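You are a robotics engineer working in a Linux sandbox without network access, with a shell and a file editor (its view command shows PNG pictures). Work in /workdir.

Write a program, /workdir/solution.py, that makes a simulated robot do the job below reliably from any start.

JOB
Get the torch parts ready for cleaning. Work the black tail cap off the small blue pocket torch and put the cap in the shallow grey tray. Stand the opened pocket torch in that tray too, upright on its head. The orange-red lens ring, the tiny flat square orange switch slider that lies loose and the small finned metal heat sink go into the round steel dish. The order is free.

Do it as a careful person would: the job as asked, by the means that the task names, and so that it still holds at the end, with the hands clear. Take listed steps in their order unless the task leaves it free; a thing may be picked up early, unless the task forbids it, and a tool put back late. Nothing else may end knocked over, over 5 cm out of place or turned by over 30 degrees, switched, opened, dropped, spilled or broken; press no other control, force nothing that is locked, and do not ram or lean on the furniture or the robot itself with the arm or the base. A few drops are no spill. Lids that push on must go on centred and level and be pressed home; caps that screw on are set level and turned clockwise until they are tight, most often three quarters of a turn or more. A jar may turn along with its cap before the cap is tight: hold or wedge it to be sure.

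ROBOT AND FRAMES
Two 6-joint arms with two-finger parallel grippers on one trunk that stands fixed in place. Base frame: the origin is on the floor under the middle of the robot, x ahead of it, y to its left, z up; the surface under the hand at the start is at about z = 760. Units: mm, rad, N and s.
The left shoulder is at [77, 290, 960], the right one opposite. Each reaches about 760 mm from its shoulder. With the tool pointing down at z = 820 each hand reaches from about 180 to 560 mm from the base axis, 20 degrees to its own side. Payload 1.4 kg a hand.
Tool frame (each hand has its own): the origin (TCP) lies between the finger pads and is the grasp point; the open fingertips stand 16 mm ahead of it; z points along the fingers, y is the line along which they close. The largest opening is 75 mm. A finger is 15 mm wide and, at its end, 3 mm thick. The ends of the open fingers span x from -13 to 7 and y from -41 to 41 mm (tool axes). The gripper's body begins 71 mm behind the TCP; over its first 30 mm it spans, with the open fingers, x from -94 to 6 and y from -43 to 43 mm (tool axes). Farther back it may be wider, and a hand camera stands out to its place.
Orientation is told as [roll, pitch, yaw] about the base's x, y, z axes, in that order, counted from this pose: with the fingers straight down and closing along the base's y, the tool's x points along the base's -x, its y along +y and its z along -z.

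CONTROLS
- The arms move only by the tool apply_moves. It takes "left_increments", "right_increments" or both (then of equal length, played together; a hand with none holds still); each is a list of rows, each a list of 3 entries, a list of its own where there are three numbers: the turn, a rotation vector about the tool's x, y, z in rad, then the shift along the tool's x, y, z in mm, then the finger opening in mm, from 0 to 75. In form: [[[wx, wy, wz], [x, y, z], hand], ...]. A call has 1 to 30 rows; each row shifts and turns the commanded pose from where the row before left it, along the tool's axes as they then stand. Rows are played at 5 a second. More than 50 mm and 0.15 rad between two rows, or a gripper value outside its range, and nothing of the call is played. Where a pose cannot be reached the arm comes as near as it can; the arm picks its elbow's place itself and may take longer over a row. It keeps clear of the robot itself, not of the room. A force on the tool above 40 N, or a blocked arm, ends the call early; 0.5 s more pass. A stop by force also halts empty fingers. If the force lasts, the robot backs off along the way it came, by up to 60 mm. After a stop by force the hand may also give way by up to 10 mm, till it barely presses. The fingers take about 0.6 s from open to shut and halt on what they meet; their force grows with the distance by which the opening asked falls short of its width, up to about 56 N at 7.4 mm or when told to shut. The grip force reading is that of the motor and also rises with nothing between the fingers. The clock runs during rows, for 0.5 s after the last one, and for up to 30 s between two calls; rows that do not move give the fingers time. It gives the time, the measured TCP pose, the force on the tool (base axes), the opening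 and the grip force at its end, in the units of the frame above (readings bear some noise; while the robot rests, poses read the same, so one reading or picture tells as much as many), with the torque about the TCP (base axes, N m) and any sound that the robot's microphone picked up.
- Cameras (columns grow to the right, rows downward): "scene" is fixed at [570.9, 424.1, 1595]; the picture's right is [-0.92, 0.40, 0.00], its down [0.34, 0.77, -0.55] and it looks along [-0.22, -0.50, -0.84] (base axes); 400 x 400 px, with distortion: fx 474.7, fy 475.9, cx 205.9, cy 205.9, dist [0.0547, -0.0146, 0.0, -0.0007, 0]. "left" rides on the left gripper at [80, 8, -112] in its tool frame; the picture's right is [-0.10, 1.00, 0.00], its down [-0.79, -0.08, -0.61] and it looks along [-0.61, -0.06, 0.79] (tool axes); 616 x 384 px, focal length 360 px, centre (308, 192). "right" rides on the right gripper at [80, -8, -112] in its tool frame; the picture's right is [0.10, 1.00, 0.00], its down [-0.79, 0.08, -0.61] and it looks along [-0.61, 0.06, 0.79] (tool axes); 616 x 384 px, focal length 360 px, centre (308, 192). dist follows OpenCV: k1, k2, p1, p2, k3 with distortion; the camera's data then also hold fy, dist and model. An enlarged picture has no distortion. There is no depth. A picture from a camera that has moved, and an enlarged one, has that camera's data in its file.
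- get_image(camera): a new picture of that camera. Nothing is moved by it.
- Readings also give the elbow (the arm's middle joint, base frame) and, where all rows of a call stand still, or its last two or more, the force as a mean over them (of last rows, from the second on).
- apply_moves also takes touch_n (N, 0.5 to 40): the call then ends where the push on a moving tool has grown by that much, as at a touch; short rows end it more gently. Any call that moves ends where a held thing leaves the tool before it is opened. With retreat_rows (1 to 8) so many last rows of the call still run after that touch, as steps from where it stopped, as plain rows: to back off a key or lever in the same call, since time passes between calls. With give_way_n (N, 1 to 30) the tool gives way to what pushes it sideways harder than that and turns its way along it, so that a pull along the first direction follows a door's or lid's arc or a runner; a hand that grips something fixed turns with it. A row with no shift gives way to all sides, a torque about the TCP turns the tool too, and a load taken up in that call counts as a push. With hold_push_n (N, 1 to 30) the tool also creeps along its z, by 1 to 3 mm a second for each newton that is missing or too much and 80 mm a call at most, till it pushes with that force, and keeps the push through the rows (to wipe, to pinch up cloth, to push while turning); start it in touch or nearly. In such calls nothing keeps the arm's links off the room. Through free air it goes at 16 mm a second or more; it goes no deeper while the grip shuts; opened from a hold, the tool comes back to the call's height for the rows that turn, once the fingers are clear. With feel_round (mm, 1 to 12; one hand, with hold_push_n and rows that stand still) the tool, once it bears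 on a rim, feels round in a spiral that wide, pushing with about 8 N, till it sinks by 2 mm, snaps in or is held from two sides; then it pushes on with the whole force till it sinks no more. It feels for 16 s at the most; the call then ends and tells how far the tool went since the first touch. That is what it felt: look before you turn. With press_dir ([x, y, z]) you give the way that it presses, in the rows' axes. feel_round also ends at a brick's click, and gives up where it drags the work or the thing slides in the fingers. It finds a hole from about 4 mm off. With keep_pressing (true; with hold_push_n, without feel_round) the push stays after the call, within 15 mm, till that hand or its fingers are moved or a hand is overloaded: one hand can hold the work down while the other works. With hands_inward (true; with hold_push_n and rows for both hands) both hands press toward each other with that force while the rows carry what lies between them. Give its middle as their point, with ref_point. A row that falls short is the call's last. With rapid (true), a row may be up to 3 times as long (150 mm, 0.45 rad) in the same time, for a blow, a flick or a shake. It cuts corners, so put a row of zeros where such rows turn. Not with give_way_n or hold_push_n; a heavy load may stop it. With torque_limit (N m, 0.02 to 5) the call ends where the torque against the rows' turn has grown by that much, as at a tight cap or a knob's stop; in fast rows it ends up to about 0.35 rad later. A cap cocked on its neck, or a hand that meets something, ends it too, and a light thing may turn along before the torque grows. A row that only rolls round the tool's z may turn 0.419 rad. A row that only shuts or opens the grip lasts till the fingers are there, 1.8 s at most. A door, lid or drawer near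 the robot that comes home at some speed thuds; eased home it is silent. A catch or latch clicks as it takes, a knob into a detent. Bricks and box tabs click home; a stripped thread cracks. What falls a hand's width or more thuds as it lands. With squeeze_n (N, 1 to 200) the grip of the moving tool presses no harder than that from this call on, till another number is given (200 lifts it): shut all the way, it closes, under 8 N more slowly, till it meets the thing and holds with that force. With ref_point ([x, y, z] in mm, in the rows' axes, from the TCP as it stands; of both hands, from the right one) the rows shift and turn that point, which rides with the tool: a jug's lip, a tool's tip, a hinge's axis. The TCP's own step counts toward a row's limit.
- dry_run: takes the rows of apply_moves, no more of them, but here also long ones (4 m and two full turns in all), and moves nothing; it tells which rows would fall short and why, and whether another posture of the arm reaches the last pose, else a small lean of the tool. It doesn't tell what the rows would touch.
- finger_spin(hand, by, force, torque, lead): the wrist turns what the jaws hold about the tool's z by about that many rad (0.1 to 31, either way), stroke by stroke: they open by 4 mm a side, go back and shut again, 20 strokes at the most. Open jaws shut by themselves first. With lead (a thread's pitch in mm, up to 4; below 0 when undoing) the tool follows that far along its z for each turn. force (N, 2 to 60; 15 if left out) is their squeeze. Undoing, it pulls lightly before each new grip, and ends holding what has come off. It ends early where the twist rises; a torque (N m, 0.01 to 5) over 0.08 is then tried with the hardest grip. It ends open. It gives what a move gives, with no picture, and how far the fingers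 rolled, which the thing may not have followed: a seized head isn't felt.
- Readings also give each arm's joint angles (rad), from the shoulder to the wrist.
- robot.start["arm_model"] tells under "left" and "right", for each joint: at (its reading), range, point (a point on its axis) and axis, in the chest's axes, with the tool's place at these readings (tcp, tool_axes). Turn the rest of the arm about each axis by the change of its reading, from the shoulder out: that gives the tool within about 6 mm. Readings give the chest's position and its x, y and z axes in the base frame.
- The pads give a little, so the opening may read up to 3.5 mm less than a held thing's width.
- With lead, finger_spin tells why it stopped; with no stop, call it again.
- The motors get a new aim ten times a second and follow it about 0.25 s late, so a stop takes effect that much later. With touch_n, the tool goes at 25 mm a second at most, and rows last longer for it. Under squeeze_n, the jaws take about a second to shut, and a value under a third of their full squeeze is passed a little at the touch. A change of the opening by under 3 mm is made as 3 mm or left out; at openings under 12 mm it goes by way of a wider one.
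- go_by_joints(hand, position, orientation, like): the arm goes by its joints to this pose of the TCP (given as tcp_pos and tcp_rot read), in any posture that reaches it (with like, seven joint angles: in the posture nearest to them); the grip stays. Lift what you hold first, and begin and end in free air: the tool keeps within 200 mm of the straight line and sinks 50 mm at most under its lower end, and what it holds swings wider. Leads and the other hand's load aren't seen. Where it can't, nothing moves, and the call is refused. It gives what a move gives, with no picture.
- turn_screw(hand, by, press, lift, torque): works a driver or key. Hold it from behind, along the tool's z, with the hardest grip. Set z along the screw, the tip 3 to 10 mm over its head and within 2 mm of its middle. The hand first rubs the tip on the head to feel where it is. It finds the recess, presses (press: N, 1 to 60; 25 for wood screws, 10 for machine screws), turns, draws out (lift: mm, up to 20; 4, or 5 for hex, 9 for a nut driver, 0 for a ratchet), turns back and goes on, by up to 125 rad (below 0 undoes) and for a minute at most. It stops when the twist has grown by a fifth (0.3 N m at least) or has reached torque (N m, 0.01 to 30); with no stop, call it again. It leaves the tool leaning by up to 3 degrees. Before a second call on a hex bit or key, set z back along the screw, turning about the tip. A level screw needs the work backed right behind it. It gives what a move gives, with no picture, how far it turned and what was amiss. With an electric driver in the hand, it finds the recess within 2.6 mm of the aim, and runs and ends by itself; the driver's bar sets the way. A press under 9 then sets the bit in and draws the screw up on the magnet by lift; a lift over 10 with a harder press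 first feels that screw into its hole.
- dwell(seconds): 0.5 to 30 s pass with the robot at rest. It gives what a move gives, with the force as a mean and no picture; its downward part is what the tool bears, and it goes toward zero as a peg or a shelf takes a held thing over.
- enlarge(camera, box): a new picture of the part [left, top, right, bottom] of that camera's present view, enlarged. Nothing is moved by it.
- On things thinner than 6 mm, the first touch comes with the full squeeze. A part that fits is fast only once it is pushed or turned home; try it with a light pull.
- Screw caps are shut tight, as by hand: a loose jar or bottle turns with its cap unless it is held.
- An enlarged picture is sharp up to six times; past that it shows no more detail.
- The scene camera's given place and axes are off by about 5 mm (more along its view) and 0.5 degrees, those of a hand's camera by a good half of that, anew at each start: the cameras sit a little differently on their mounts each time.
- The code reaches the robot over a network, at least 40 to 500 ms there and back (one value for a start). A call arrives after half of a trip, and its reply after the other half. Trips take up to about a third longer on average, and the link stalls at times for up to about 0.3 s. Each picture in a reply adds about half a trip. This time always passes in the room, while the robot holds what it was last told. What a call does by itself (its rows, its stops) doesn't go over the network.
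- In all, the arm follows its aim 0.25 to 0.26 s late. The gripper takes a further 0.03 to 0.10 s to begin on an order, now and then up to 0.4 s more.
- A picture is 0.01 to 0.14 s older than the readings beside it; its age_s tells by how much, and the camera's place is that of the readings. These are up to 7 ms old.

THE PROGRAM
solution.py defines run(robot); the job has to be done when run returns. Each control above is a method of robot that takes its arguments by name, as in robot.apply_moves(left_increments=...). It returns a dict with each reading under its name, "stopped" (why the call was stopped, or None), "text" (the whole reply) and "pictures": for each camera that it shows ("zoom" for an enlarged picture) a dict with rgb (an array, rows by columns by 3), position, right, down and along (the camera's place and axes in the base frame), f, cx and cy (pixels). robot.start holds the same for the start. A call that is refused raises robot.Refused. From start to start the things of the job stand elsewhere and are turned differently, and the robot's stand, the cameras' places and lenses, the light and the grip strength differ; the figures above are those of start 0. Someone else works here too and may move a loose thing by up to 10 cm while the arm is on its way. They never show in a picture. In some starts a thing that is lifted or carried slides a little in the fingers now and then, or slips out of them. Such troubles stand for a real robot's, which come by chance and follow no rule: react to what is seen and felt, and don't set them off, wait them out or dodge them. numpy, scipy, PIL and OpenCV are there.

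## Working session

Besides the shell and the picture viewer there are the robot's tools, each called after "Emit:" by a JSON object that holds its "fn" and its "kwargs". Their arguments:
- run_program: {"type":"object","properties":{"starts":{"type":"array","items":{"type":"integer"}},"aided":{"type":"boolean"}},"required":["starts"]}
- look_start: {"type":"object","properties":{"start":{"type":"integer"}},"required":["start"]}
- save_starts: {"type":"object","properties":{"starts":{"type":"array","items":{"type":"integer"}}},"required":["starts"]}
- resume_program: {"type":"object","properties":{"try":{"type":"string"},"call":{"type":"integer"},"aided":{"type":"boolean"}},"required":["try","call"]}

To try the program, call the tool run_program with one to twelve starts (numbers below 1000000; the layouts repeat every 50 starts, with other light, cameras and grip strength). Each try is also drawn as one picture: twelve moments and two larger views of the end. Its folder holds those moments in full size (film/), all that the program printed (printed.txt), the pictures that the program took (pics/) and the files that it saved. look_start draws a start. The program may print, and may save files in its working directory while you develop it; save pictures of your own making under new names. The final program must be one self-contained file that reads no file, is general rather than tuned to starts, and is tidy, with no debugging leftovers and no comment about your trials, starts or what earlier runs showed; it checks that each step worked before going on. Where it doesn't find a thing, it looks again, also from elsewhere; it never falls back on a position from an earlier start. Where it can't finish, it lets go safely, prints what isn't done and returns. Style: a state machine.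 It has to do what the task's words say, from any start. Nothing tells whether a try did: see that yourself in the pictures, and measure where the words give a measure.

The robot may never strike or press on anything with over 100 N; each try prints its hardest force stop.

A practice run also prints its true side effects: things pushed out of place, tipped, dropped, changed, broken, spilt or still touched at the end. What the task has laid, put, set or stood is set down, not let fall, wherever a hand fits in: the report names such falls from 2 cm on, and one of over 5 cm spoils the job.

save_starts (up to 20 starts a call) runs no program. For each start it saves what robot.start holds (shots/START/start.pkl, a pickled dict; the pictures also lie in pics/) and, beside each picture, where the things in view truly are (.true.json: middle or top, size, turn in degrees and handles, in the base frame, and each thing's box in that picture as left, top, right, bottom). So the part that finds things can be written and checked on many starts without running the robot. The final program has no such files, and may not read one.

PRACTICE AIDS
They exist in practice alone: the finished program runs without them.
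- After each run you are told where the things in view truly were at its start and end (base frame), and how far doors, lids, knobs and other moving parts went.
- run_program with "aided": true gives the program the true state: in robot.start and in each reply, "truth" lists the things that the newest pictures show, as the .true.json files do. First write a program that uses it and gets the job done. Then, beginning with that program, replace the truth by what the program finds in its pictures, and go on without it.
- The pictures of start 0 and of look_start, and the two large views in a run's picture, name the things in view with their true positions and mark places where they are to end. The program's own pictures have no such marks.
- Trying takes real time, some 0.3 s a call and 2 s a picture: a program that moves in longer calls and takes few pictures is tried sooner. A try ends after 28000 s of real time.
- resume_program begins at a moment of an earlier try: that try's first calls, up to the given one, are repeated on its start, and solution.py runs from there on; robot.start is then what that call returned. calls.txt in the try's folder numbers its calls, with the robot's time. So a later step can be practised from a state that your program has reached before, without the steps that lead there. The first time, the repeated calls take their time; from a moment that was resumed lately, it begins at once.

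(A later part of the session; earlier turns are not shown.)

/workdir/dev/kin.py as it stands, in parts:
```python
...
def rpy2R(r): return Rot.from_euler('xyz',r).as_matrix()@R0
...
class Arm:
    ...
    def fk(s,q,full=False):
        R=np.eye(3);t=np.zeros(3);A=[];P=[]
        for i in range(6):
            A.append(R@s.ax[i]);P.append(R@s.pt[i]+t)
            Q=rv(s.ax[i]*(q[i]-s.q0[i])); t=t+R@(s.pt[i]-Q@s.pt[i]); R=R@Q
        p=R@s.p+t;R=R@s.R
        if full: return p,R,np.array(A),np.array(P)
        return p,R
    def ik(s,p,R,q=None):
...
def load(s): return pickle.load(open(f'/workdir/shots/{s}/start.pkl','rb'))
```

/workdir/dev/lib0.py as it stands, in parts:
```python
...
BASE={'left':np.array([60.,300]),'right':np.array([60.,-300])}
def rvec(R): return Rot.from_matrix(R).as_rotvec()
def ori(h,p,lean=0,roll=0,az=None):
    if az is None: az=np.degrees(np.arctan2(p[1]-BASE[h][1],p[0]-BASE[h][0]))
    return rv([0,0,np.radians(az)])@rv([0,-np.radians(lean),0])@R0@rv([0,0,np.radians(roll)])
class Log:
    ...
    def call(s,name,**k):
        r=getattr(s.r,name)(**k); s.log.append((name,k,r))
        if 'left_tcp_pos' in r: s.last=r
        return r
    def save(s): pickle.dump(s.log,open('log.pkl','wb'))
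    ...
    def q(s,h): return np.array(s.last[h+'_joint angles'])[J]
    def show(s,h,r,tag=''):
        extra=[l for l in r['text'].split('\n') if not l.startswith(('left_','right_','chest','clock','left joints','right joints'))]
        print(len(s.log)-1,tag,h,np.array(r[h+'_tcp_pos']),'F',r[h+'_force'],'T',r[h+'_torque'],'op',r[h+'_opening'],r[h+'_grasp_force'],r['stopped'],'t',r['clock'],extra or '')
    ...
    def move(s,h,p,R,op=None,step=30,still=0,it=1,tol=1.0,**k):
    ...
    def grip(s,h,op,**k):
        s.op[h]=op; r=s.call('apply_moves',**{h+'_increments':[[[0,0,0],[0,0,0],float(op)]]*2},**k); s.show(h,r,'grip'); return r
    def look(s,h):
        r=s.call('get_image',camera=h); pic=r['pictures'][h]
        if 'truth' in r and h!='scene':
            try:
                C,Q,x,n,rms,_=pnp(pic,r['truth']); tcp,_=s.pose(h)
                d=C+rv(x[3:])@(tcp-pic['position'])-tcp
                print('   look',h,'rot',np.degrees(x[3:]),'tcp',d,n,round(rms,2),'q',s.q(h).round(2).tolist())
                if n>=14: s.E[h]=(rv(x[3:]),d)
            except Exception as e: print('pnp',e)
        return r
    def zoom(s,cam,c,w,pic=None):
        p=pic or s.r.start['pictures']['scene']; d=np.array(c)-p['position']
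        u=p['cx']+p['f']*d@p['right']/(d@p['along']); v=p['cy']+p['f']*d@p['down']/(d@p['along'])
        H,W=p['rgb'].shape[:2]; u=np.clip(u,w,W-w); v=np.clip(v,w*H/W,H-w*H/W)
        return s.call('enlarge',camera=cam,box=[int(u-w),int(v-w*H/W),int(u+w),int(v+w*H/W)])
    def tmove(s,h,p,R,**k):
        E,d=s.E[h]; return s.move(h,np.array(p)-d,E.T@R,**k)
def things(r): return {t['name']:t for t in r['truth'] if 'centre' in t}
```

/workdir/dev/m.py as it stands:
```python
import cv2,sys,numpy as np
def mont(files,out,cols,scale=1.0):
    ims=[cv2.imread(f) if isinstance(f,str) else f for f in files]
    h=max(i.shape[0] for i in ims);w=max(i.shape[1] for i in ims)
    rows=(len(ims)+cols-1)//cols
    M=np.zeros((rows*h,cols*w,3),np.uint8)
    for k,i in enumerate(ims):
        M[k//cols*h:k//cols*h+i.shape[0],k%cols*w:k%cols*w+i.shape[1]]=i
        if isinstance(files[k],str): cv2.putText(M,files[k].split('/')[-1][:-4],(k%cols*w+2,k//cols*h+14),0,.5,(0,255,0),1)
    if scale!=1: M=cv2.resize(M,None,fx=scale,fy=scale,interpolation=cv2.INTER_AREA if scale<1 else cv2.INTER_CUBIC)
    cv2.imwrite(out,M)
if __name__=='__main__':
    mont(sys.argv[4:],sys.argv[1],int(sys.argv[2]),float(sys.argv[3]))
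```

View /workdir/dev/b.png

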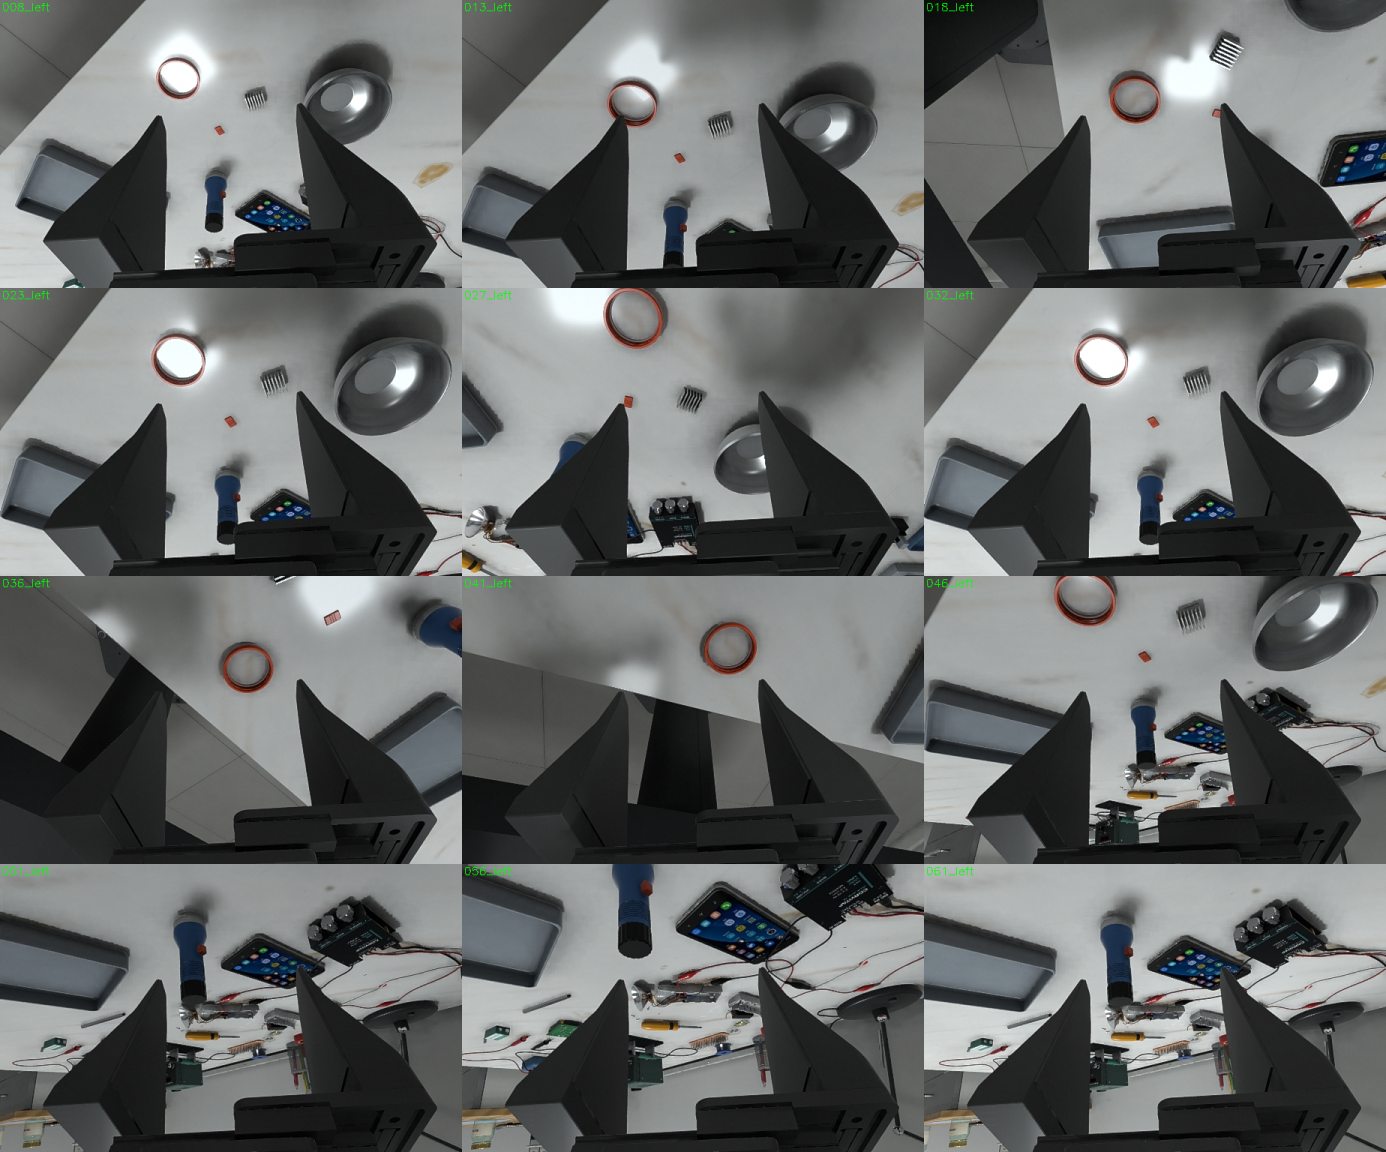

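```bash
cd /workdir; python3 - <<'E'
import re
s=open('dev/lib0.py').read()
a=s.index("    def look(s,h)");b=s.index("    def zoom(")
s=s[:a]+'''    def look(s,h):
        return s.call('get_image',camera=h)
    def go(s,h,p,R,op=None,it=1,tol=1.0):
        if op is not None: s.op[h]=op
        A=s.arm[h];q0=s.q(h)
        az=np.arctan2(p[1]-BASE[h][1],p[0]-BASE[h][0])*(-1 if h=='left' else 1)
        q1,e,m=A.ik(np.array(p,float),R,[az,.7,1.4,.8,1.57,0])
        if e>1 or m.min()<0: print('!! unreachable',e,m.round(2).tolist()); raise SystemExit
        for n in range(2,60):
            P=[A.fk(q0+(q1-q0)*i/n) for i in range(n+1)]
            rows=[[list(map(float,rvec(a[1].T@b[1]))),list(map(float,a[1].T@(b[0]-a[0]))),float(s.op[h])] for a,b in zip(P,P[1:])]
            if max(np.linalg.norm(r[0]) for r in rows)<.14 and max(np.linalg.norm(r[1]) for r in rows)<35: break
        for i in range(0,len(rows),30): r=s.call('apply_moves',**{h+'_increments':rows[i:i+30]})
        s.show(h,r,'go')
        if it>1: r=s.move(h,p,R,it=it-1,tol=tol)
        return r
'''+s[b:]
open('dev/lib0.py','w').write(s)
E
cat > dev/e3.py <<'E'
def run(robot):
    L=Log(robot)
    h='left'
    p=[250,-380,980];L.go('right',p,ori('right',p))
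    C=robot.start['pictures']['scene']['position']
    p=np.array([620,150,1000.]);v=p-C;v/=np.linalg.norm(v)
    z=np.array([1,-.3,0.]);z-=v*(z@v);z/=np.linalg.norm(z)
    for R in (np.array([np.cross(-v,z),-v,z]).T,np.array([v,np.cross(z,v),z]).T):
        L.go(h,p,R,op=75,it=2)
        L.zoom('scene',p-R[:,2]*100,130); L.zoom('scene',p-R[:,2]*30,50)
    L.grip(h,0);L.zoom('scene',p-R[:,2]*30,50); L.call('enlarge',camera=h,box=[256,110,360,175])
    L.grip(h,25); L.call('enlarge',camera=h,box=[256,110,360,175])
    L.grip(h,75)
    p=[480,60,900];L.go(h,p,ori(h,p,30))
    p=[515,-5,840];L.go(h,p,ori(h,p,40));L.look(h);L.call('enlarge',camera=h,box=[150,20,450,207])
    L.save()
E
cat dev/lib0.py dev/e3.py > solution.py
```

```text
(no output)
```

Emit:
{"fn": "run_program", "kwargs": {"starts": [0], "aided": true}}

```text
start 0: the program ran to its end; ended at 29 s after 19 calls; force stops 0; side effects: none; picture: runs/005_start0/film.png
truly, at the start (base frame, mm): pocket torch middle [549.0, -33.0, 798.0], turned 179.0 degrees; parts tray top [455.0, -217.0, 764.0], turned -167.0 degrees; lens ring middle [390.0, 46.0, 765.0], turned 26.0 degrees; steel dish middle [531.0, 181.0, 781.0], turned 92.0 degrees; switch cap middle [480.0, 33.0, 761.0], turned 169.0 degrees; used heat sink middle [470.0, 100.0, 766.0], turned 70.0 degrees; parts tray middle [455.0, -217.0, 772.0], turned -167.0 degrees; torch tail cap middle [549.0, -33.0, 844.0], turned 179.0 degrees; pocket torch switch middle [549.0, -18.0, 802.0], slid to -0.0 (shut 0.0, open 6.0); treble knob middle [649.0, 102.0, 771.0], turned to 50.0 degrees (shut -135.0, open 135.0); bass knob middle [654.0, 83.0, 771.0], turned to -0.0 degrees (shut -135.0, open 135.0); volume knob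 middle [658.0, 64.0, 771.0], turned to 70.0 degrees (shut 0.0, open 270.0); stylus middle [620.0, -351.0, 764.0], turned 75.0 degrees
truly, at the end (base frame, mm): pocket torch middle [549.0, -33.0, 798.0], turned 179.0 degrees; parts tray top [455.0, -217.0, 764.0], turned -167.0 degrees; lens ring middle [390.0, 46.0, 765.0], turned 26.0 degrees; steel dish middle [531.0, 181.0, 781.0], turned 92.0 degrees; switch cap middle [480.0, 33.0, 761.0], turned 169.0 degrees; used heat sink middle [470.0, 100.0, 766.0], turned 70.0 degrees; torch tail cap middle [549.0, -33.0, 844.0], turned 179.0 degrees; pocket torch switch middle [549.0, -18.0, 802.0], slid to -0.0 (shut 0.0, open 6.0); volume knob middle [658.0, 64.0, 771.0], turned to 70.0 degrees (shut 0.0, open 270.0); bass knob middle [654.0, 83.0, 771.0], turned to -0.0 degrees (shut -135.0, open 135.0); treble knob middle [649.0, 102.0, 771.0], turned to 50.0 degrees (shut -135.0, open 135.0); phone middle [701.0, -14.0, 764.0], turned -78.0 degrees; amplifier middle [707.0, 95.0, 770.0], turned 102.0 degrees; parts tray middle [455.0, -217.0, 772.0], turned -167.0 degrees; red clip jaw middle [730.0, -129.0, 767.0], turned to -0.0 degrees (shut 0.0, open 14.0); red clip middle [729.0, -129.0, 764.0], turned 164.0 degrees
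truly, parts that move: pocket torch switch slides from 0 (shut) to 6 (open) mm: -0 at the start, -0 to -0 on the way, -0 at the end; treble knob turns from -135 (shut) to 135 (open) degrees: 50 at the start, 50 to 50 on the way, 50 at the end; bass knob turns from -135 (shut) to 135 (open) degrees: -0 at the start, -0 to -0 on the way, -0 at the end; volume knob turns from 0 (shut) to 270 (open) degrees: 70 at the start, 70 to 70 on the way, 70 at the end; red clip jaw turns from 0 (shut) to 14 (open) degrees: -0 at the start, -0 to -0 on the way, -0 at the end
1 go right [ 251.9 -380.5  979.8] F [3.8, -0.8, 2.8] T [-0.01, 0.09, -0.07] op 75.0 0.1 None t 2.6 
2 go left [ 621.3  148.2 1006.1] F [1.7, -1.0, 0.6] T [-0.01, 0.09, 0.02] op 75.0 0.0 None t 7.3 
3 err [-0.7 -0.3 -1. ] [ 0.1 -0.2  0.1] left [619.3 149.7 999. ] F [-1.7, 1.6, 2.3] T [0.01, -0.01, -0.06] op 75.0 0.1 None t 8.5 
6 go left [621.6 150.  991.7] F [2.5, -1.7, -0.7] T [0.06, 0.04, 0.08] op 75.0 0.0 None t 13.1 
7 err [ 0.4  0.6 -2.5] [-0.   0.1 -0. ] left [620.4 150.6 997.5] F [3.7, -0.6, -4.1] T [0.03, -0.09, 0.03] op 75.0 0.0 None t 14.3 
10 grip left [620.2 150.6 997.7] F [3.2, -1.3, -1.8] T [0.0, 0.05, 0.04] op 0.0 39.1 None t 17.3 
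13 grip left [620.2 150.7 997.7] F [2.9, -0.8, -2.1] T [0.02, -0.03, 0.05] op 25.0 0.1 None t 20.3 
15 grip left [620.1 150.9 997.7] F [3.1, -1.1, -2.2] T [0.03, -0.02, -0.01] op 74.6 0.0 None t 22.8 
16 go left [478.   62.7 897.8] F [5.3, -2.6, -0.8] T [-0.06, 0.06, 0.0] op 74.6 0.1 None t 25.8 
17 go left [514.8  -4.6 849.6] F [-0.9, 1.0, -0.5] T [0.07, 0.11, 0.07] op 74.6 0.0 None t 27.3
```

```bash
cd /workdir; cat > dev/t.py <<'E'
from kin import *
from m import mont
import cv2
log=pickle.load(open('../runs/005_start0/log.pkl','rb'))
ims=[]
for n,k,r in log:
    if 'left_tcp_pos' in r: last=r
    if n=='enlarge':
        p=r['pictures']['zoom'];im=(255*(p['rgb'][:,:,::-1]/255.)**.6).astype(np.uint8).copy()
        if k['camera']=='scene':
            im=cv2.resize(im,None,fx=1.5,fy=1.5,interpolation=cv2.INTER_CUBIC)
            t=np.array(last['left_tcp_pos']);R=rpy2R(last['left_tcp_rot'])
            def pr(P):
                d=R@np.array(P,float)+t-p['position'];return tuple(int(1.5*x) for x in(p['cx']+p['f']*d@p['right']/(d@p['along']),p['cy']+p['f']*d@p['down']/(d@p['along'])))
            side=abs(R[:,1]@p['along'])>.7
            for a in range(-120,121,20):
                for z in range(-260,41,20):
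                    cv2.circle(im,pr([a,0,z] if side else [0,a,z]),2 if (a%100 or z%100) else 4,(0,255,0) if a or z else (0,0,255),-1)
        ims.append(im)
mont(ims[:5],'a.png',3);mont(ims[5:],'b.png',2)
E
cd dev; python3 t.py
```

```text
(no output)
```

View /workdir/dev/a.png

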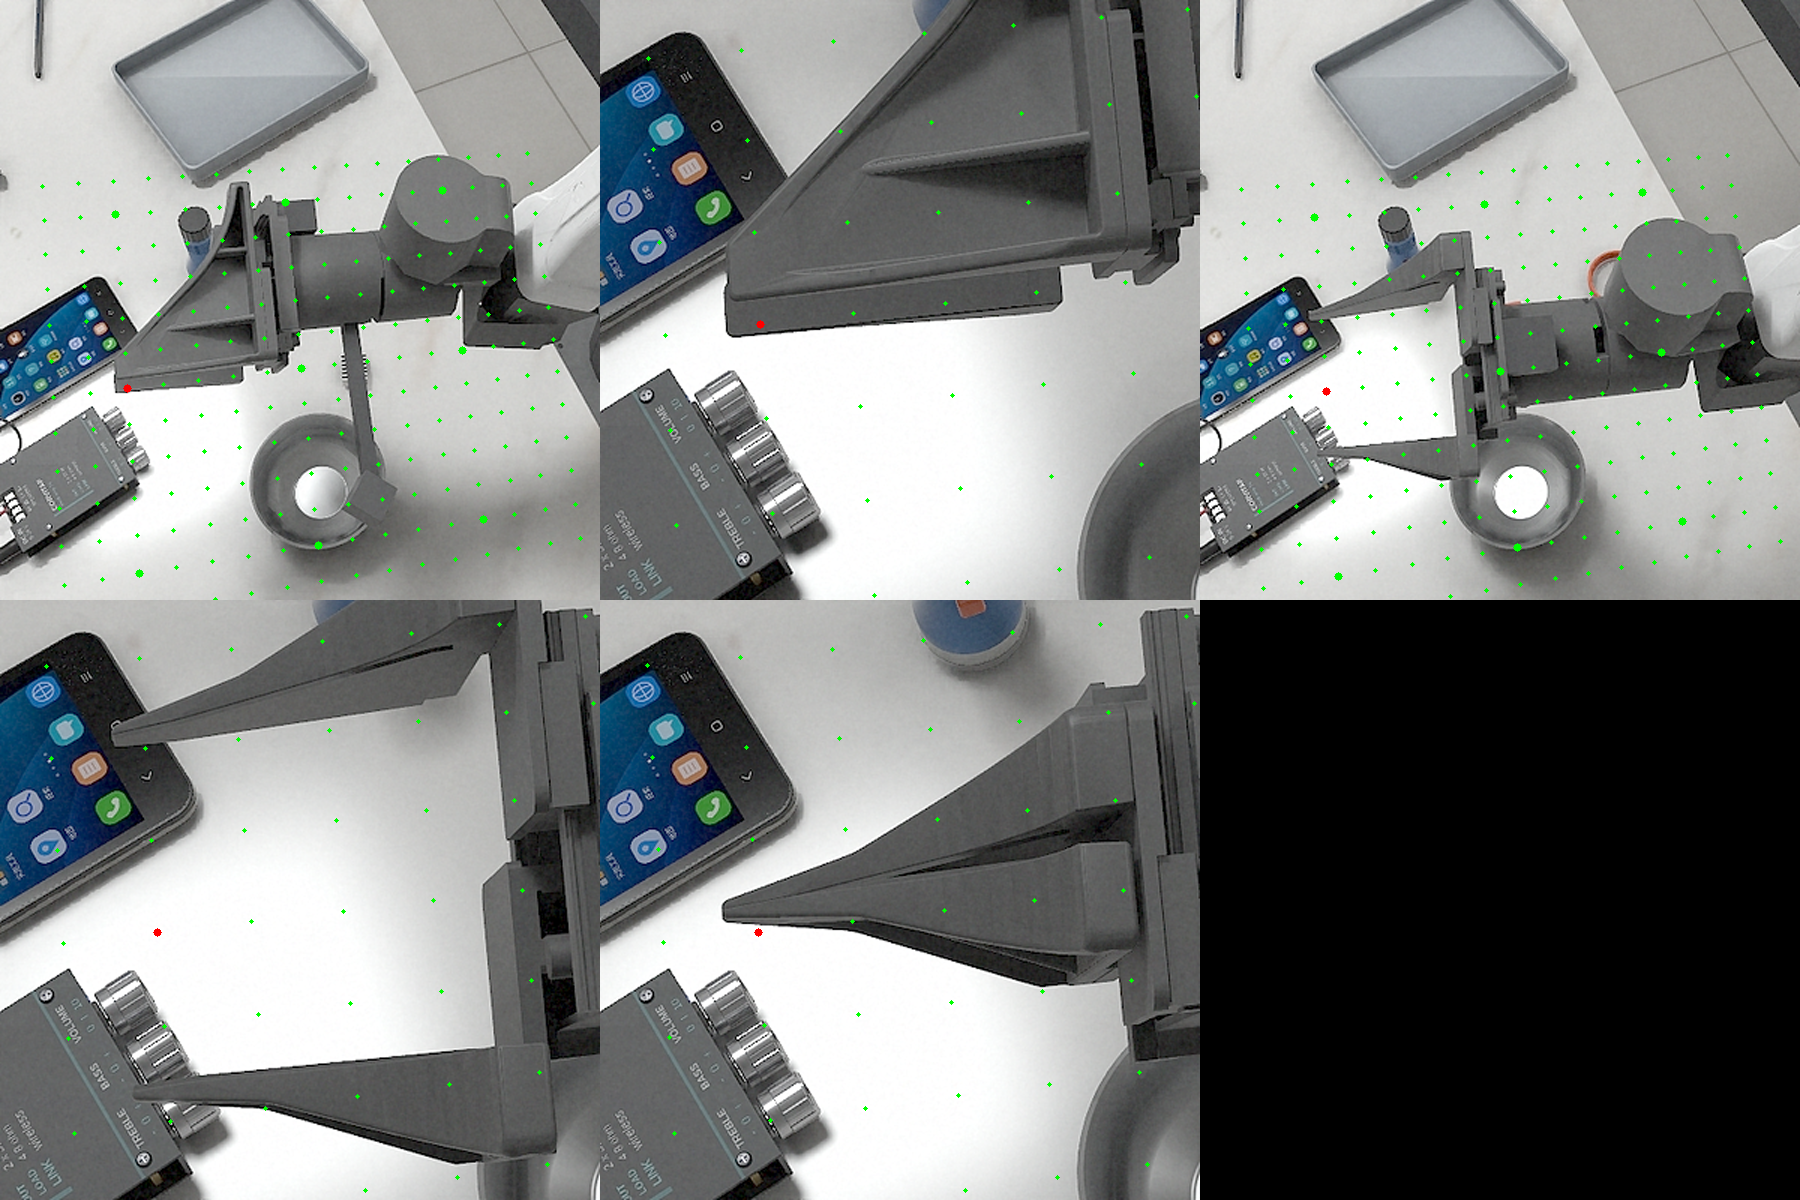

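View /workdir/dev/b.png

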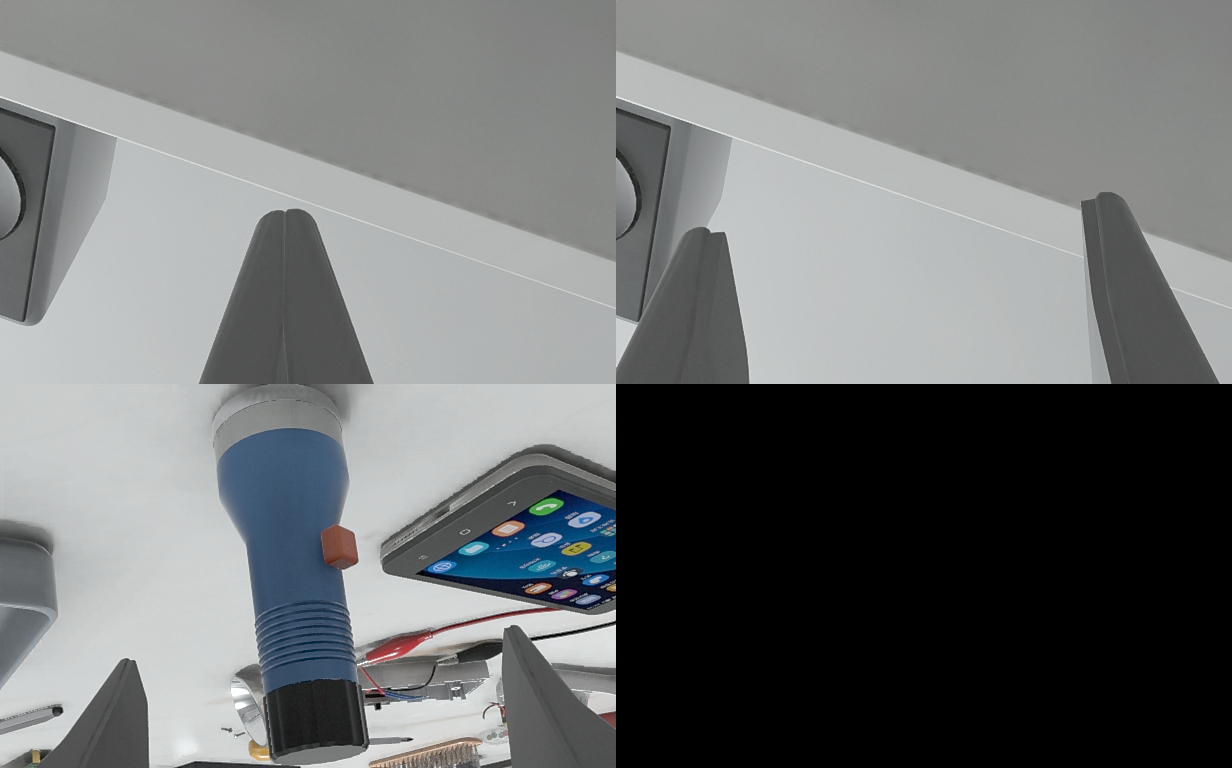

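```bash
cd /workdir/dev
cat > t.py <<'E'
from kin import *
import cv2
np.set_printoptions(precision=3,suppress=True,linewidth=150)
for s in (0,1,2,3):
  st=load(s)
  for h in ('left','right'):
    p=st['pictures'][h];R=rpy2R(st[h+'_tcp_rot']);print(s,h,R.T@(p['position']-st[h+'_tcp_pos']),R.T@p['along'],R.T@p['right'],p['f'],p['cx'],p['cy'])
log=pickle.load(open('../runs/005_start0/log.pkl','rb'))
p=log[-1][2]['pictures']['zoom']; print({k:v for k,v in p.items() if k!='rgb'})
im=p['rgb']
for v in range(20,380,20): print(v,im[v,295].tolist(),end=' | ')
print(im[160,345],im[160,560],im[200,480],im[230,20])
E
python3 t.py
```

```text
0 left [  80.806    7.879 -111.797] [-0.61 -0.06  0.79] [-0.097  0.995  0.001] 359.8 308.0 192.0
0 right [  79.859   -7.814 -112.359] [-0.609  0.06   0.791] [0.099 0.995 0.001] 359.8 308.0 192.0
1 left [  79.237    7.775 -111.933] [-0.609 -0.059  0.791] [-0.098  0.995 -0.002] 359.8 308.0 192.0
1 right [  80.056   -8.345 -112.84 ] [-0.609  0.061  0.791] [ 0.098  0.995 -0.002] 359.8 308.0 192.0
2 left [  79.622    7.409 -111.795] [-0.61 -0.06  0.79] [-0.097  0.995  0.   ] 359.8 308.0 192.0
2 right [  80.168   -7.603 -112.687] [-0.61   0.059  0.79 ] [0.097 0.995 0.   ] 359.8 308.0 192.0
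3 left [  80.248    7.357 -111.51 ] [-0.609 -0.06   0.791] [-0.099  0.995  0.   ] 359.8 308.0 192.0
3 right [  80.052   -7.421 -112.729] [-0.609  0.059  0.791] [0.097 0.995 0.001] 359.8 308.0 192.0
{'position': array([407.9,  75.8, 882.4]), 'right': array([0.613, 0.788, 0.062]), 'down': array([ 0.124, -0.174,  0.977]), 'along': array([ 0.78 , -0.591, -0.204]), 'f': 738.7, 'cx': 324.4, 'cy': 353.2, 'age_s': 0.047}
20 [68, 71, 70] | 40 [82, 84, 82] | 60 [25, 44, 67] | 80 [24, 44, 68] | 100 [25, 42, 66] | 120 [22, 40, 62] | 140 [20, 37, 59] | 160 [21, 38, 59] | 180 [20, 36, 57] | 200 [20, 36, 56] | 220 [7, 19, 35] | 240 [20, 37, 59] | 260 [3, 15, 32] | 280 [20, 35, 56] | 300 [6, 8, 10] | 320 [7, 8, 8] | 340 [7, 7, 7] | 360 [6, 7, 6] | [88 44 36] [ 0 22 58] [ 3  5 14] [52 57 60]
```

```bash
cd /workdir/dev; cat > p0_head.py <<'E'
"""Get the torch parts ready for cleaning.

Poses are (position, rotation matrix) in the base frame, in mm and rad.
"""
import cv2
import numpy as np
from scipy import ndimage
from scipy.spatial.transform import Rotation

TABLE = 760.0
UP = np.array([0.0, 0.0, 1.0])
DOWNWARD = np.diag([-1.0, 1.0, -1.0])
deg = np.radians


class Trouble(Exception):
    """A step did not work out."""


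# ---------------------------------------------------------------- geometry

def unit(v):
    v = np.asarray(v, float)
    return v / (np.linalg.norm(v, axis=-1, keepdims=True) + 1e-12)


def turn(vector):
    """Rotation matrix of a rotation vector."""
    return cv2.Rodrigues(np.asarray(vector, float))[0]


def turn_vector(matrix):
    return Rotation.from_matrix(matrix).as_rotvec()


def swing(a, b):
    """The smallest rotation that takes direction a to direction b."""
    a, b = unit(a), unit(b)
    return turn(unit(np.cross(a, b)) * angle_between(a, b))


def angle_between(a, b):
    return float(np.arccos(np.clip(unit(a) @ unit(b), -1, 1)))


def heading(v):
    return float(np.arctan2(v[1], v[0]))


def level(azimuth):
    return np.array([np.cos(azimuth), np.sin(azimuth), 0.0])


def wrapped(angle, period=2 * np.pi):
    return (angle + period / 2) % period - period / 2


def circle(radius, z, count=48):
    a = np.linspace(0, 2 * np.pi, count, endpoint=False)
    return np.c_[radius * np.cos(a), radius * np.sin(a), np.full(count, float(z))]


def rounded_rectangle(length, width, radius, z):
    rim = circle(radius, z, 16) @ turn(UP * np.pi / 16).T
    return rim + np.sign(rim) * [length / 2 - radius, width / 2 - radius, 0]


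def flat_distance(a, b):
    return float(np.hypot(a[0] - b[0], a[1] - b[1]))


E
cat > p1_view.py <<'E'
# ---------------------------------------------------------------- pictures

class View:
    """A colour-balanced picture with its pinhole camera and the pixels that may be used."""

    def __init__(self, rgb, eye, axes, f, centre, usable=None):
        self.eye, self.axes, self.f, self.centre = np.asarray(eye, float), axes, f, np.asarray(centre, float)
        self.usable = np.ones(rgb.shape[:2], bool) if usable is None else usable
        self.rgb = self.balanced(rgb.astype(np.float32))
        r, g, b = cv2.split(cv2.GaussianBlur(self.rgb, (0, 0), 0.8))
        grey = (r + g + b) / 3
        self.channels = {"orange": r - g, "blue": b - r, "dark": -25 * np.log(grey + 15),
                         "any": 50 * np.log(grey + 15)}
        self.grey = grey
        redness, blueness = (r - g) / (r + g + 30), (b - r) / (b + r + 15)
        self.colours = {"orange": (redness > 0.11) & (r - g > 1.2 * (g - b)) & self.usable,
                        "blue": (blueness > 0.2) & (blueness < 0.62) & (b > 1.2 * g) & (g > r) & self.usable}

    def balanced(self, rgb):
        """Scales the colours so that the light table top is a neutral grey of fixed brightness."""
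        pixels = rgb[::3, ::3][self.usable[::3, ::3]]
        if len(pixels) < 20:
            return rgb
        light = pixels.min(axis=1)
        low, high = np.percentile(light, [60, 90])
        white = np.median(pixels[(light >= low) & (light <= high)], axis=0) + 1
        return rgb * np.float32(160 / white)

    def project(self, points):
        seen = (np.asarray(points, float) - self.eye) @ self.axes
        return self.f * seen[..., :2] / np.maximum(seen[..., 2:], 1.0) + self.centre - 0.5

    def ray(self, pixel):
        xy = (np.asarray(pixel, float) + 0.5 - self.centre) / self.f
        return np.concatenate([xy, np.ones_like(xy[..., :1])], axis=-1) @ self.axes.T

    def at_height(self, pixel, z):
        ray = self.ray(pixel)
        return self.eye + ray * ((z - self.eye[2]) / np.minimum(ray[..., 2:], -1e-3))

    def pixels_per_mm(self, point):
        return self.f / max((np.asarray(point) - self.eye) @ self.axes[:, 2], 1.0)

    @staticmethod
    def sample(image, pixels):
        return ndimage.map_coordinates(image, [pixels[..., 1], pixels[..., 0]], order=1, cval=0.0)

    def shows(self, pixels):
        return ndimage.map_coordinates(self.usable, [pixels[..., 1], pixels[..., 0]], order=0, cval=False)

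    def find_edges(self, pixels, outward, channel, reach):
        """Offset and strength of the best edge within reach of each pixel, along its outward normal."""
        steps = np.arange(-int(reach) - 2, int(reach) + 3)
        line = pixels[:, None] + steps[None, :, None] * outward[:, None]
        sideways = (outward[:, ::-1] * [1, -1])[:, None]
        profile = sum(self.sample(self.channels[channel], line + k * sideways) for k in (-1.5, 0, 1.5)) / 3
        drop = profile[:, :-2] - profile[:, 2:]
        if channel == "any":
            drop = np.abs(drop)
        shown = self.shows(line)
        drop = drop * (shown[:, :-2] & shown[:, 2:])
        left, middle, right = drop[:, :-2], drop[:, 1:-1], drop[:, 2:]
        peaks = np.where((middle >= left) & (middle >= right), middle, 0)
        best = np.argmax(np.sqrt(np.maximum(peaks, 0)) * np.exp(-0.5 * (steps[2:-2] / reach) ** 2), axis=1)
        a, b, c = (m[np.arange(len(best)), best] for m in (left, middle, right))
        offset = steps[2:-2][best] + np.clip(0.5 * (c - a) / np.maximum(2 * b - a - c, 1e-6), -0.5, 0.5)
        strength = np.clip((peaks[np.arange(len(best)), best] - 3) / 7, 0, 1)
        return offset, strength, shown[:, len(steps) // 2]


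def camera_axes(picture):
    return Rotation.from_matrix(np.array([picture["right"], picture["down"], picture["along"]]).T).as_matrix()


# ---------------------------------------------------------------- shapes

def along_polygon(corners, spacing):
    """Evenly spread points on a closed polygon, with their tangents."""
    sides = np.roll(corners, -1, axis=0) - corners
    ends = np.r_[0, np.cumsum(np.linalg.norm(sides, axis=1))]
    places = np.arange(spacing / 2, ends[-1], spacing)
    side = np.searchsorted(ends, places) - 1
    tangents = unit(sides[side])
    return corners[side] + tangents * (places - ends[side])[:, None], tangents


class Solid:
    """A convex thing, given by its corner points over its foot; seen by its silhouette."""

    def __init__(self, corners, channel, spacing):
        self.corners, self.channel, self.spacing = np.vstack(corners), channel, spacing
        self.middle = np.array([0, 0, self.corners[:, 2].max() / 2])
        self.radius = float(np.linalg.norm(self.corners[:, :2], axis=1).max())

    def silhouette(self, eye):
        seen = (self.corners - eye) @ swing(UP, self.middle - eye)
        order = cv2.convexHull(np.float32(1000 * seen[:, :2] / np.maximum(seen[:, 2:], 1.0)), returnPoints=False)
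        return self.corners[order[:, 0]]

    def outline(self, eye):
        """Stretches of visible edge: (channel, points, tangents, directions to the outer side)."""
        points, tangents = along_polygon(self.silhouette(eye), self.spacing)
        return [(self.channel, points, tangents, unit(points - self.middle))]

    def patches(self, eye):
        """Convex point sets to paint in this order, each with whether it has the thing's colour."""
        return [(self.corners, True)]


class Ring(Solid):
    """An open ring: the silhouette, and the rim of the hole."""

    def __init__(self, outer, inner, height):
        super().__init__([circle(outer - 0.6, 0), circle(outer, 0.55 * height), circle(outer - 0.4, height)],
                         "orange", 2.0)
        self.hole = circle(inner, height)

    def outline(self, eye):
        near = self.hole[unit(self.hole[:, :2]) @ unit(eye[:2]) > 0.3]
        return super().outline(eye) + [("orange", near, unit(np.cross(UP, near)), -unit(near * [1, 1, 0]))]

    def patches(self, eye):
        fall = (self.hole - eye) * self.hole[0, 2] / max(eye[2] - self.hole[0, 2], 1.0) * [0.7, 0.7, 0]
        lens = np.vstack([self.hole, self.hole - fall])
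        inside = np.hypot(*lens[:, :2].T) < np.hypot(*self.hole[0, :2]) + 0.01
        inside &= np.hypot(*(lens + fall.mean(axis=0))[:, :2].T) < np.hypot(*self.hole[0, :2]) + 0.5
        return [(self.corners, True)] + ([(lens[inside], False)] if inside.sum() > 2 else [])


class Torch:
    """The pocket torch, as a profile turned about its axis: z runs from its head to its tail."""

    HEIGHTS = np.array([0.0, 11.0, 20.0, 38.0, 75.9, 76.0, 92.0])
    RADII = np.array([17.5, 17.2, 17.0, 11.8, 11.8, 12.4, 12.4])
    BLUE_FROM, BARREL_END, CAP_END = 11.0, 76.0, 92.0
    channel, radius, middle = "blue", 17.5, np.array([0, 0, 42.0])

    def __init__(self, capped):
        self.capped = capped
        self.top = self.CAP_END if capped else self.BARREL_END

    def width(self, z):
        return np.interp(z, self.HEIGHTS, self.RADII)

    def crosses(self, points, directions, low, high):
        """Whether rays from these points pass through the torch between two heights."""
        path = points[:, None] + directions[:, None] * np.arange(1.5, 110, 1.5)[None, :, None]
        z = path[..., 2]
        return ((z > low) & (z < high) & (np.hypot(path[..., 0], path[..., 1]) < self.width(z) - 0.25)).any(axis=1)

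    def flanks(self, eye, low, high):
        z = np.arange(low, high, 1.5)
        r, slope = self.width(z), self.width(z + 0.05) * 10 - self.width(z - 0.05) * 10
        cosine = (r - slope * (z - eye[2])) / max(np.hypot(*eye[:2]), 1e-6)
        z, r, slope, cosine = (np.tile(v[np.abs(cosine) < 1], 2) for v in (z, r, slope, cosine))
        azimuth = heading(eye) + np.arccos(cosine) * np.repeat([1, -1], len(z) // 2)
        outward = np.c_[np.cos(azimuth), np.sin(azimuth), np.zeros(len(z))]
        return outward * r[:, None] + UP * z[:, None], unit(outward * slope[:, None] + UP), outward

    def hoop(self, z, radius, outer_side):
        points = circle(radius, z, 60)
        outward = unit(points * [1, 1, 0])
        return points, np.cross(UP, outward), outward * outer_side[0] + UP * outer_side[1]

    def outline(self, eye):
        blue = (self.BLUE_FROM, self.BARREL_END)
        parts = [("blue", self.flanks(eye, blue[0] + 1, blue[1] - 1), blue),
                 ("blue", self.hoop(blue[0], self.width(blue[0]), (0, -1)), blue),
                 ("blue", self.hoop(self.HEIGHTS[2], self.RADII[2], (1, 0)), (0, self.top))]
        if self.capped:
            parts += [("blue", self.hoop(blue[1], self.RADII[-1], (0, 1)), (self.top, self.top)),
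                      ("dark", self.flanks(eye, blue[1] + 1.5, self.top - 1), (0, self.top)),
                      ("dark", self.hoop(self.top - 0.3, self.RADII[-1] - 0.3, (0, 1)), (0, self.top))]
        stretches = []
        for channel, (points, tangents, outward), backdrop in parts:
            sight = unit(points - eye)
            keep = ~self.crosses(points, -sight, 0, self.top) & ~self.crosses(points, sight, *backdrop)
            if channel == "blue" and backdrop[0] == self.top:
                keep &= np.sum(unit(points * [1, 1, 0]) * sight, axis=1) < -0.2
            stretches.append((channel, points[keep], tangents[keep], outward[keep]))
        return stretches

    def patches(self, eye):
        rings = [circle(r, z, 24) for z, r in zip(self.HEIGHTS, self.RADII)]
        bands = [(np.vstack(rings[i:i + 2]), 0 < i < 4) for i in (0, 1, 2, 3) + ((5,) if self.capped else ())]
        return bands if eye[2] > self.middle[2] else bands[::-1]


SLIDER = Solid([rounded_rectangle(14, 9, 0.8, 0.3), rounded_rectangle(14, 9, 0.8, 2.7)], "orange", 0.7)
RING = Ring(25.0, 22.0, 11.0)
CAPPED_TORCH, OPEN_TORCH = Torch(True), Torch(False)


# ---------------------------------------------------------------- fitting shapes to pictures

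class Fit:
    """Where a thing's foot is, how it is turned, and the share of its outline that the picture confirms."""

    def __init__(self, p, R, support=0.0, shown=0.0):
        self.p, self.R, self.support, self.shown = np.asarray(p, float), R, support, shown

    def place(self, points):
        return np.asarray(points, float) @ self.R.T + self.p

    def local(self, point):
        return (point - self.p) @ self.R

    @property
    def axis(self):
        return self.R[:, 2]

    @property
    def yaw(self):
        return heading(self.R[:, 0])


def edge_residuals(view, shape, fit, reach):
    """For the shape's outline: how far the picture's edges lie off, how clear they are, and the Jacobian."""
    found = []
    for channel, points, tangents, outward in shape.outline(fit.local(view.eye)):
        if len(points) == 0:
            continue
        places = fit.place(points)
        pixels = view.project(places)
        normal = unit(view.project(fit.place(points + 0.1 * tangents)) - pixels)[:, ::-1] * [1, -1]
        side = np.sum(normal * (view.project(fit.place(points + 0.1 * outward)) - pixels), axis=1)
        normal *= np.where(side < 0, -1, 1)[:, None]
        offset, strength, shown = view.find_edges(pixels, normal, channel, reach)
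        seen = (places - view.eye) @ view.axes
        depth = np.maximum(seen[:, 2:], 1.0)
        slope = np.c_[normal, -np.sum(normal * seen[:, :2], axis=1, keepdims=True) / depth] @ view.axes.T
        slope *= view.f / depth
        found.append((offset, strength, shown, np.c_[slope, np.cross(places - fit.p, slope)]))
    return [np.concatenate(column) for column in zip(*found)]


def refine(view, shape, guess, spread, reach_mm=4.0, prior=None):
    """Fits the shape's outline to the picture's edges.

    spread says how far the pose may lie from the prior: along x, y, z (mm), and about them (rad).
    """
    prior = prior or guess
    fit, stiffness = Fit(guess.p, guess.R), np.diag(1 / np.square(spread))
    scale = view.pixels_per_mm(guess.p)
    tolerance = max(1.0, 0.3 * scale)
    for reach in np.geomspace(max(reach_mm * scale, 3), 2 * tolerance + 1, 8):
        offset, strength, shown, jacobian = edge_residuals(view, shape, fit, reach)
        away = np.r_[fit.p - prior.p, turn_vector(fit.R @ prior.R.T)]
        step = np.zeros(6)
        for _ in range(4):
            weight = strength / (1 + ((offset - jacobian @ step) / (0.3 * reach)) ** 2)
            weight *= 30 / len(offset) / (0.12 * reach) ** 2
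            step = np.linalg.solve(jacobian.T * weight @ jacobian + stiffness,
                                   jacobian.T * weight @ offset - stiffness @ away)
        fit = Fit(fit.p + step[:3], turn(step[3:]) @ fit.R)
    offset, strength, shown, _ = edge_residuals(view, shape, fit, 2 * tolerance + 1)
    agreeing = (strength > 0.2) & (np.abs(offset) < 1.3 * tolerance)
    return Fit(fit.p, fit.R, agreeing[shown].sum() / max(shown.sum(), 1), shown.mean())


def painted(view, shape, fit):
    """The pixels where the shape's colour should show."""
    mask = np.zeros(view.usable.shape, np.uint8)
    for points, coloured in shape.patches(fit.local(view.eye)):
        hull = cv2.convexHull(np.int32(np.clip(view.project(fit.place(points)), -4000, 4000) * 8))
        cv2.fillConvexPoly(mask, hull, int(coloured), shift=3)
    return mask > 0


def colour_match(view, shape, fit):
    """Overlap, from 0 to 1, of the shape's colour as expected and as seen in and round it."""
    expected = painted(view, shape, fit) & view.usable
    margin = 2 * int(3 * min(view.pixels_per_mm(fit.p), 10)) + 3
    around = cv2.dilate(expected.astype(np.uint8), np.ones((margin, margin), np.uint8)) > 0
    seen = view.colours[shape.channel] & around
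    return (seen & expected).sum() / max((seen | expected).sum(), 1)


E
cat > vis.py <<'E'
import pickle,glob,sys
exec(''.join(open(f).read() for f in sorted(glob.glob('/workdir/dev/p[0-2]_*.py'))))
from m import mont
np.set_printoptions(precision=1,suppress=True,linewidth=170)
def V(p): return View(p['rgb'],p['position'],camera_axes(p),p['f'],(p['cx'],p['cy']))
def draw(view,items,k=1,g=.7):
    im=(255*np.clip(view.rgb[:,:,::-1]/230,0,1)**g).astype(np.uint8).copy()
    im[~view.usable]//=2; im[~view.usable,1]+=30
    im=cv2.resize(im,None,fx=k,fy=k,interpolation=cv2.INTER_CUBIC)
    for shape,fit in items:
        if fit is None: continue
        for ch,P,T,O in shape.outline(fit.local(view.eye)):
            for u in view.project(fit.place(P)):
                cv2.circle(im,tuple(np.int32(np.clip((u+.5)*k-.5,-5000,5000)*8).tolist()),6,{'blue':(0,255,255),'dark':(255,0,255)}.get(ch,(0,255,0)),-1,shift=3)
    return im
def runlog(n): return pickle.load(open(glob.glob(f'/workdir/runs/{n:03d}_*')[0]+'/log.pkl','rb'))
E
cat > t.py <<'E'
from vis import *
from scipy.optimize import minimize
v1=V(runlog(5)[-1][2]['pictures']['zoom']); v2=V(runlog(3)[1][2]['pictures']['zoom']); v3=V(runlog(3)[14][2]['pictures']['zoom'])
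ims=[]
for v in (v1,v2,v3):
    g=Fit([549,-33,760],np.eye(3))
    m=v.colours['blue'].astype(np.uint8); n,lab,st,cen=cv2.connectedComponentsWithStats(m); c=cen[1+np.argmax(st[1:,4])]
    g.p=g.p+(v.at_height(c,800)-[549,-33,800]) if v is not v1 else g.p+[-5,-12,0]
    f=refine(v,CAPPED_TORCH,g,[30,30,10,.06,.06,.01],8); f=refine(v,CAPPED_TORCH,f,[30,30,10,.06,.06,.01],3,g)
    print(f.p,np.degrees(f.axis),f.support,colour_match(v,CAPPED_TORCH,f))
    ims.append(draw(v,[(CAPPED_TORCH,f)],2)[:,(200 if v is not v2 else 0):][:,:700])
mont(ims,'a.png',3,.9)
E
python3 t.py
```

```text
[548.2 -40.1 758.6] [ 0.7  4.5 57.1] 0.6354166666666666 0.8876685350704439
[545.9 -37.  751.9] [-0.1  0.5 57.3] 0.6455026455026455 0.7226890756302521
[548.  -27.9 760.7] [-3.6 -3.3 57.1] 0.6557377049180327 0.8983305760264702
```

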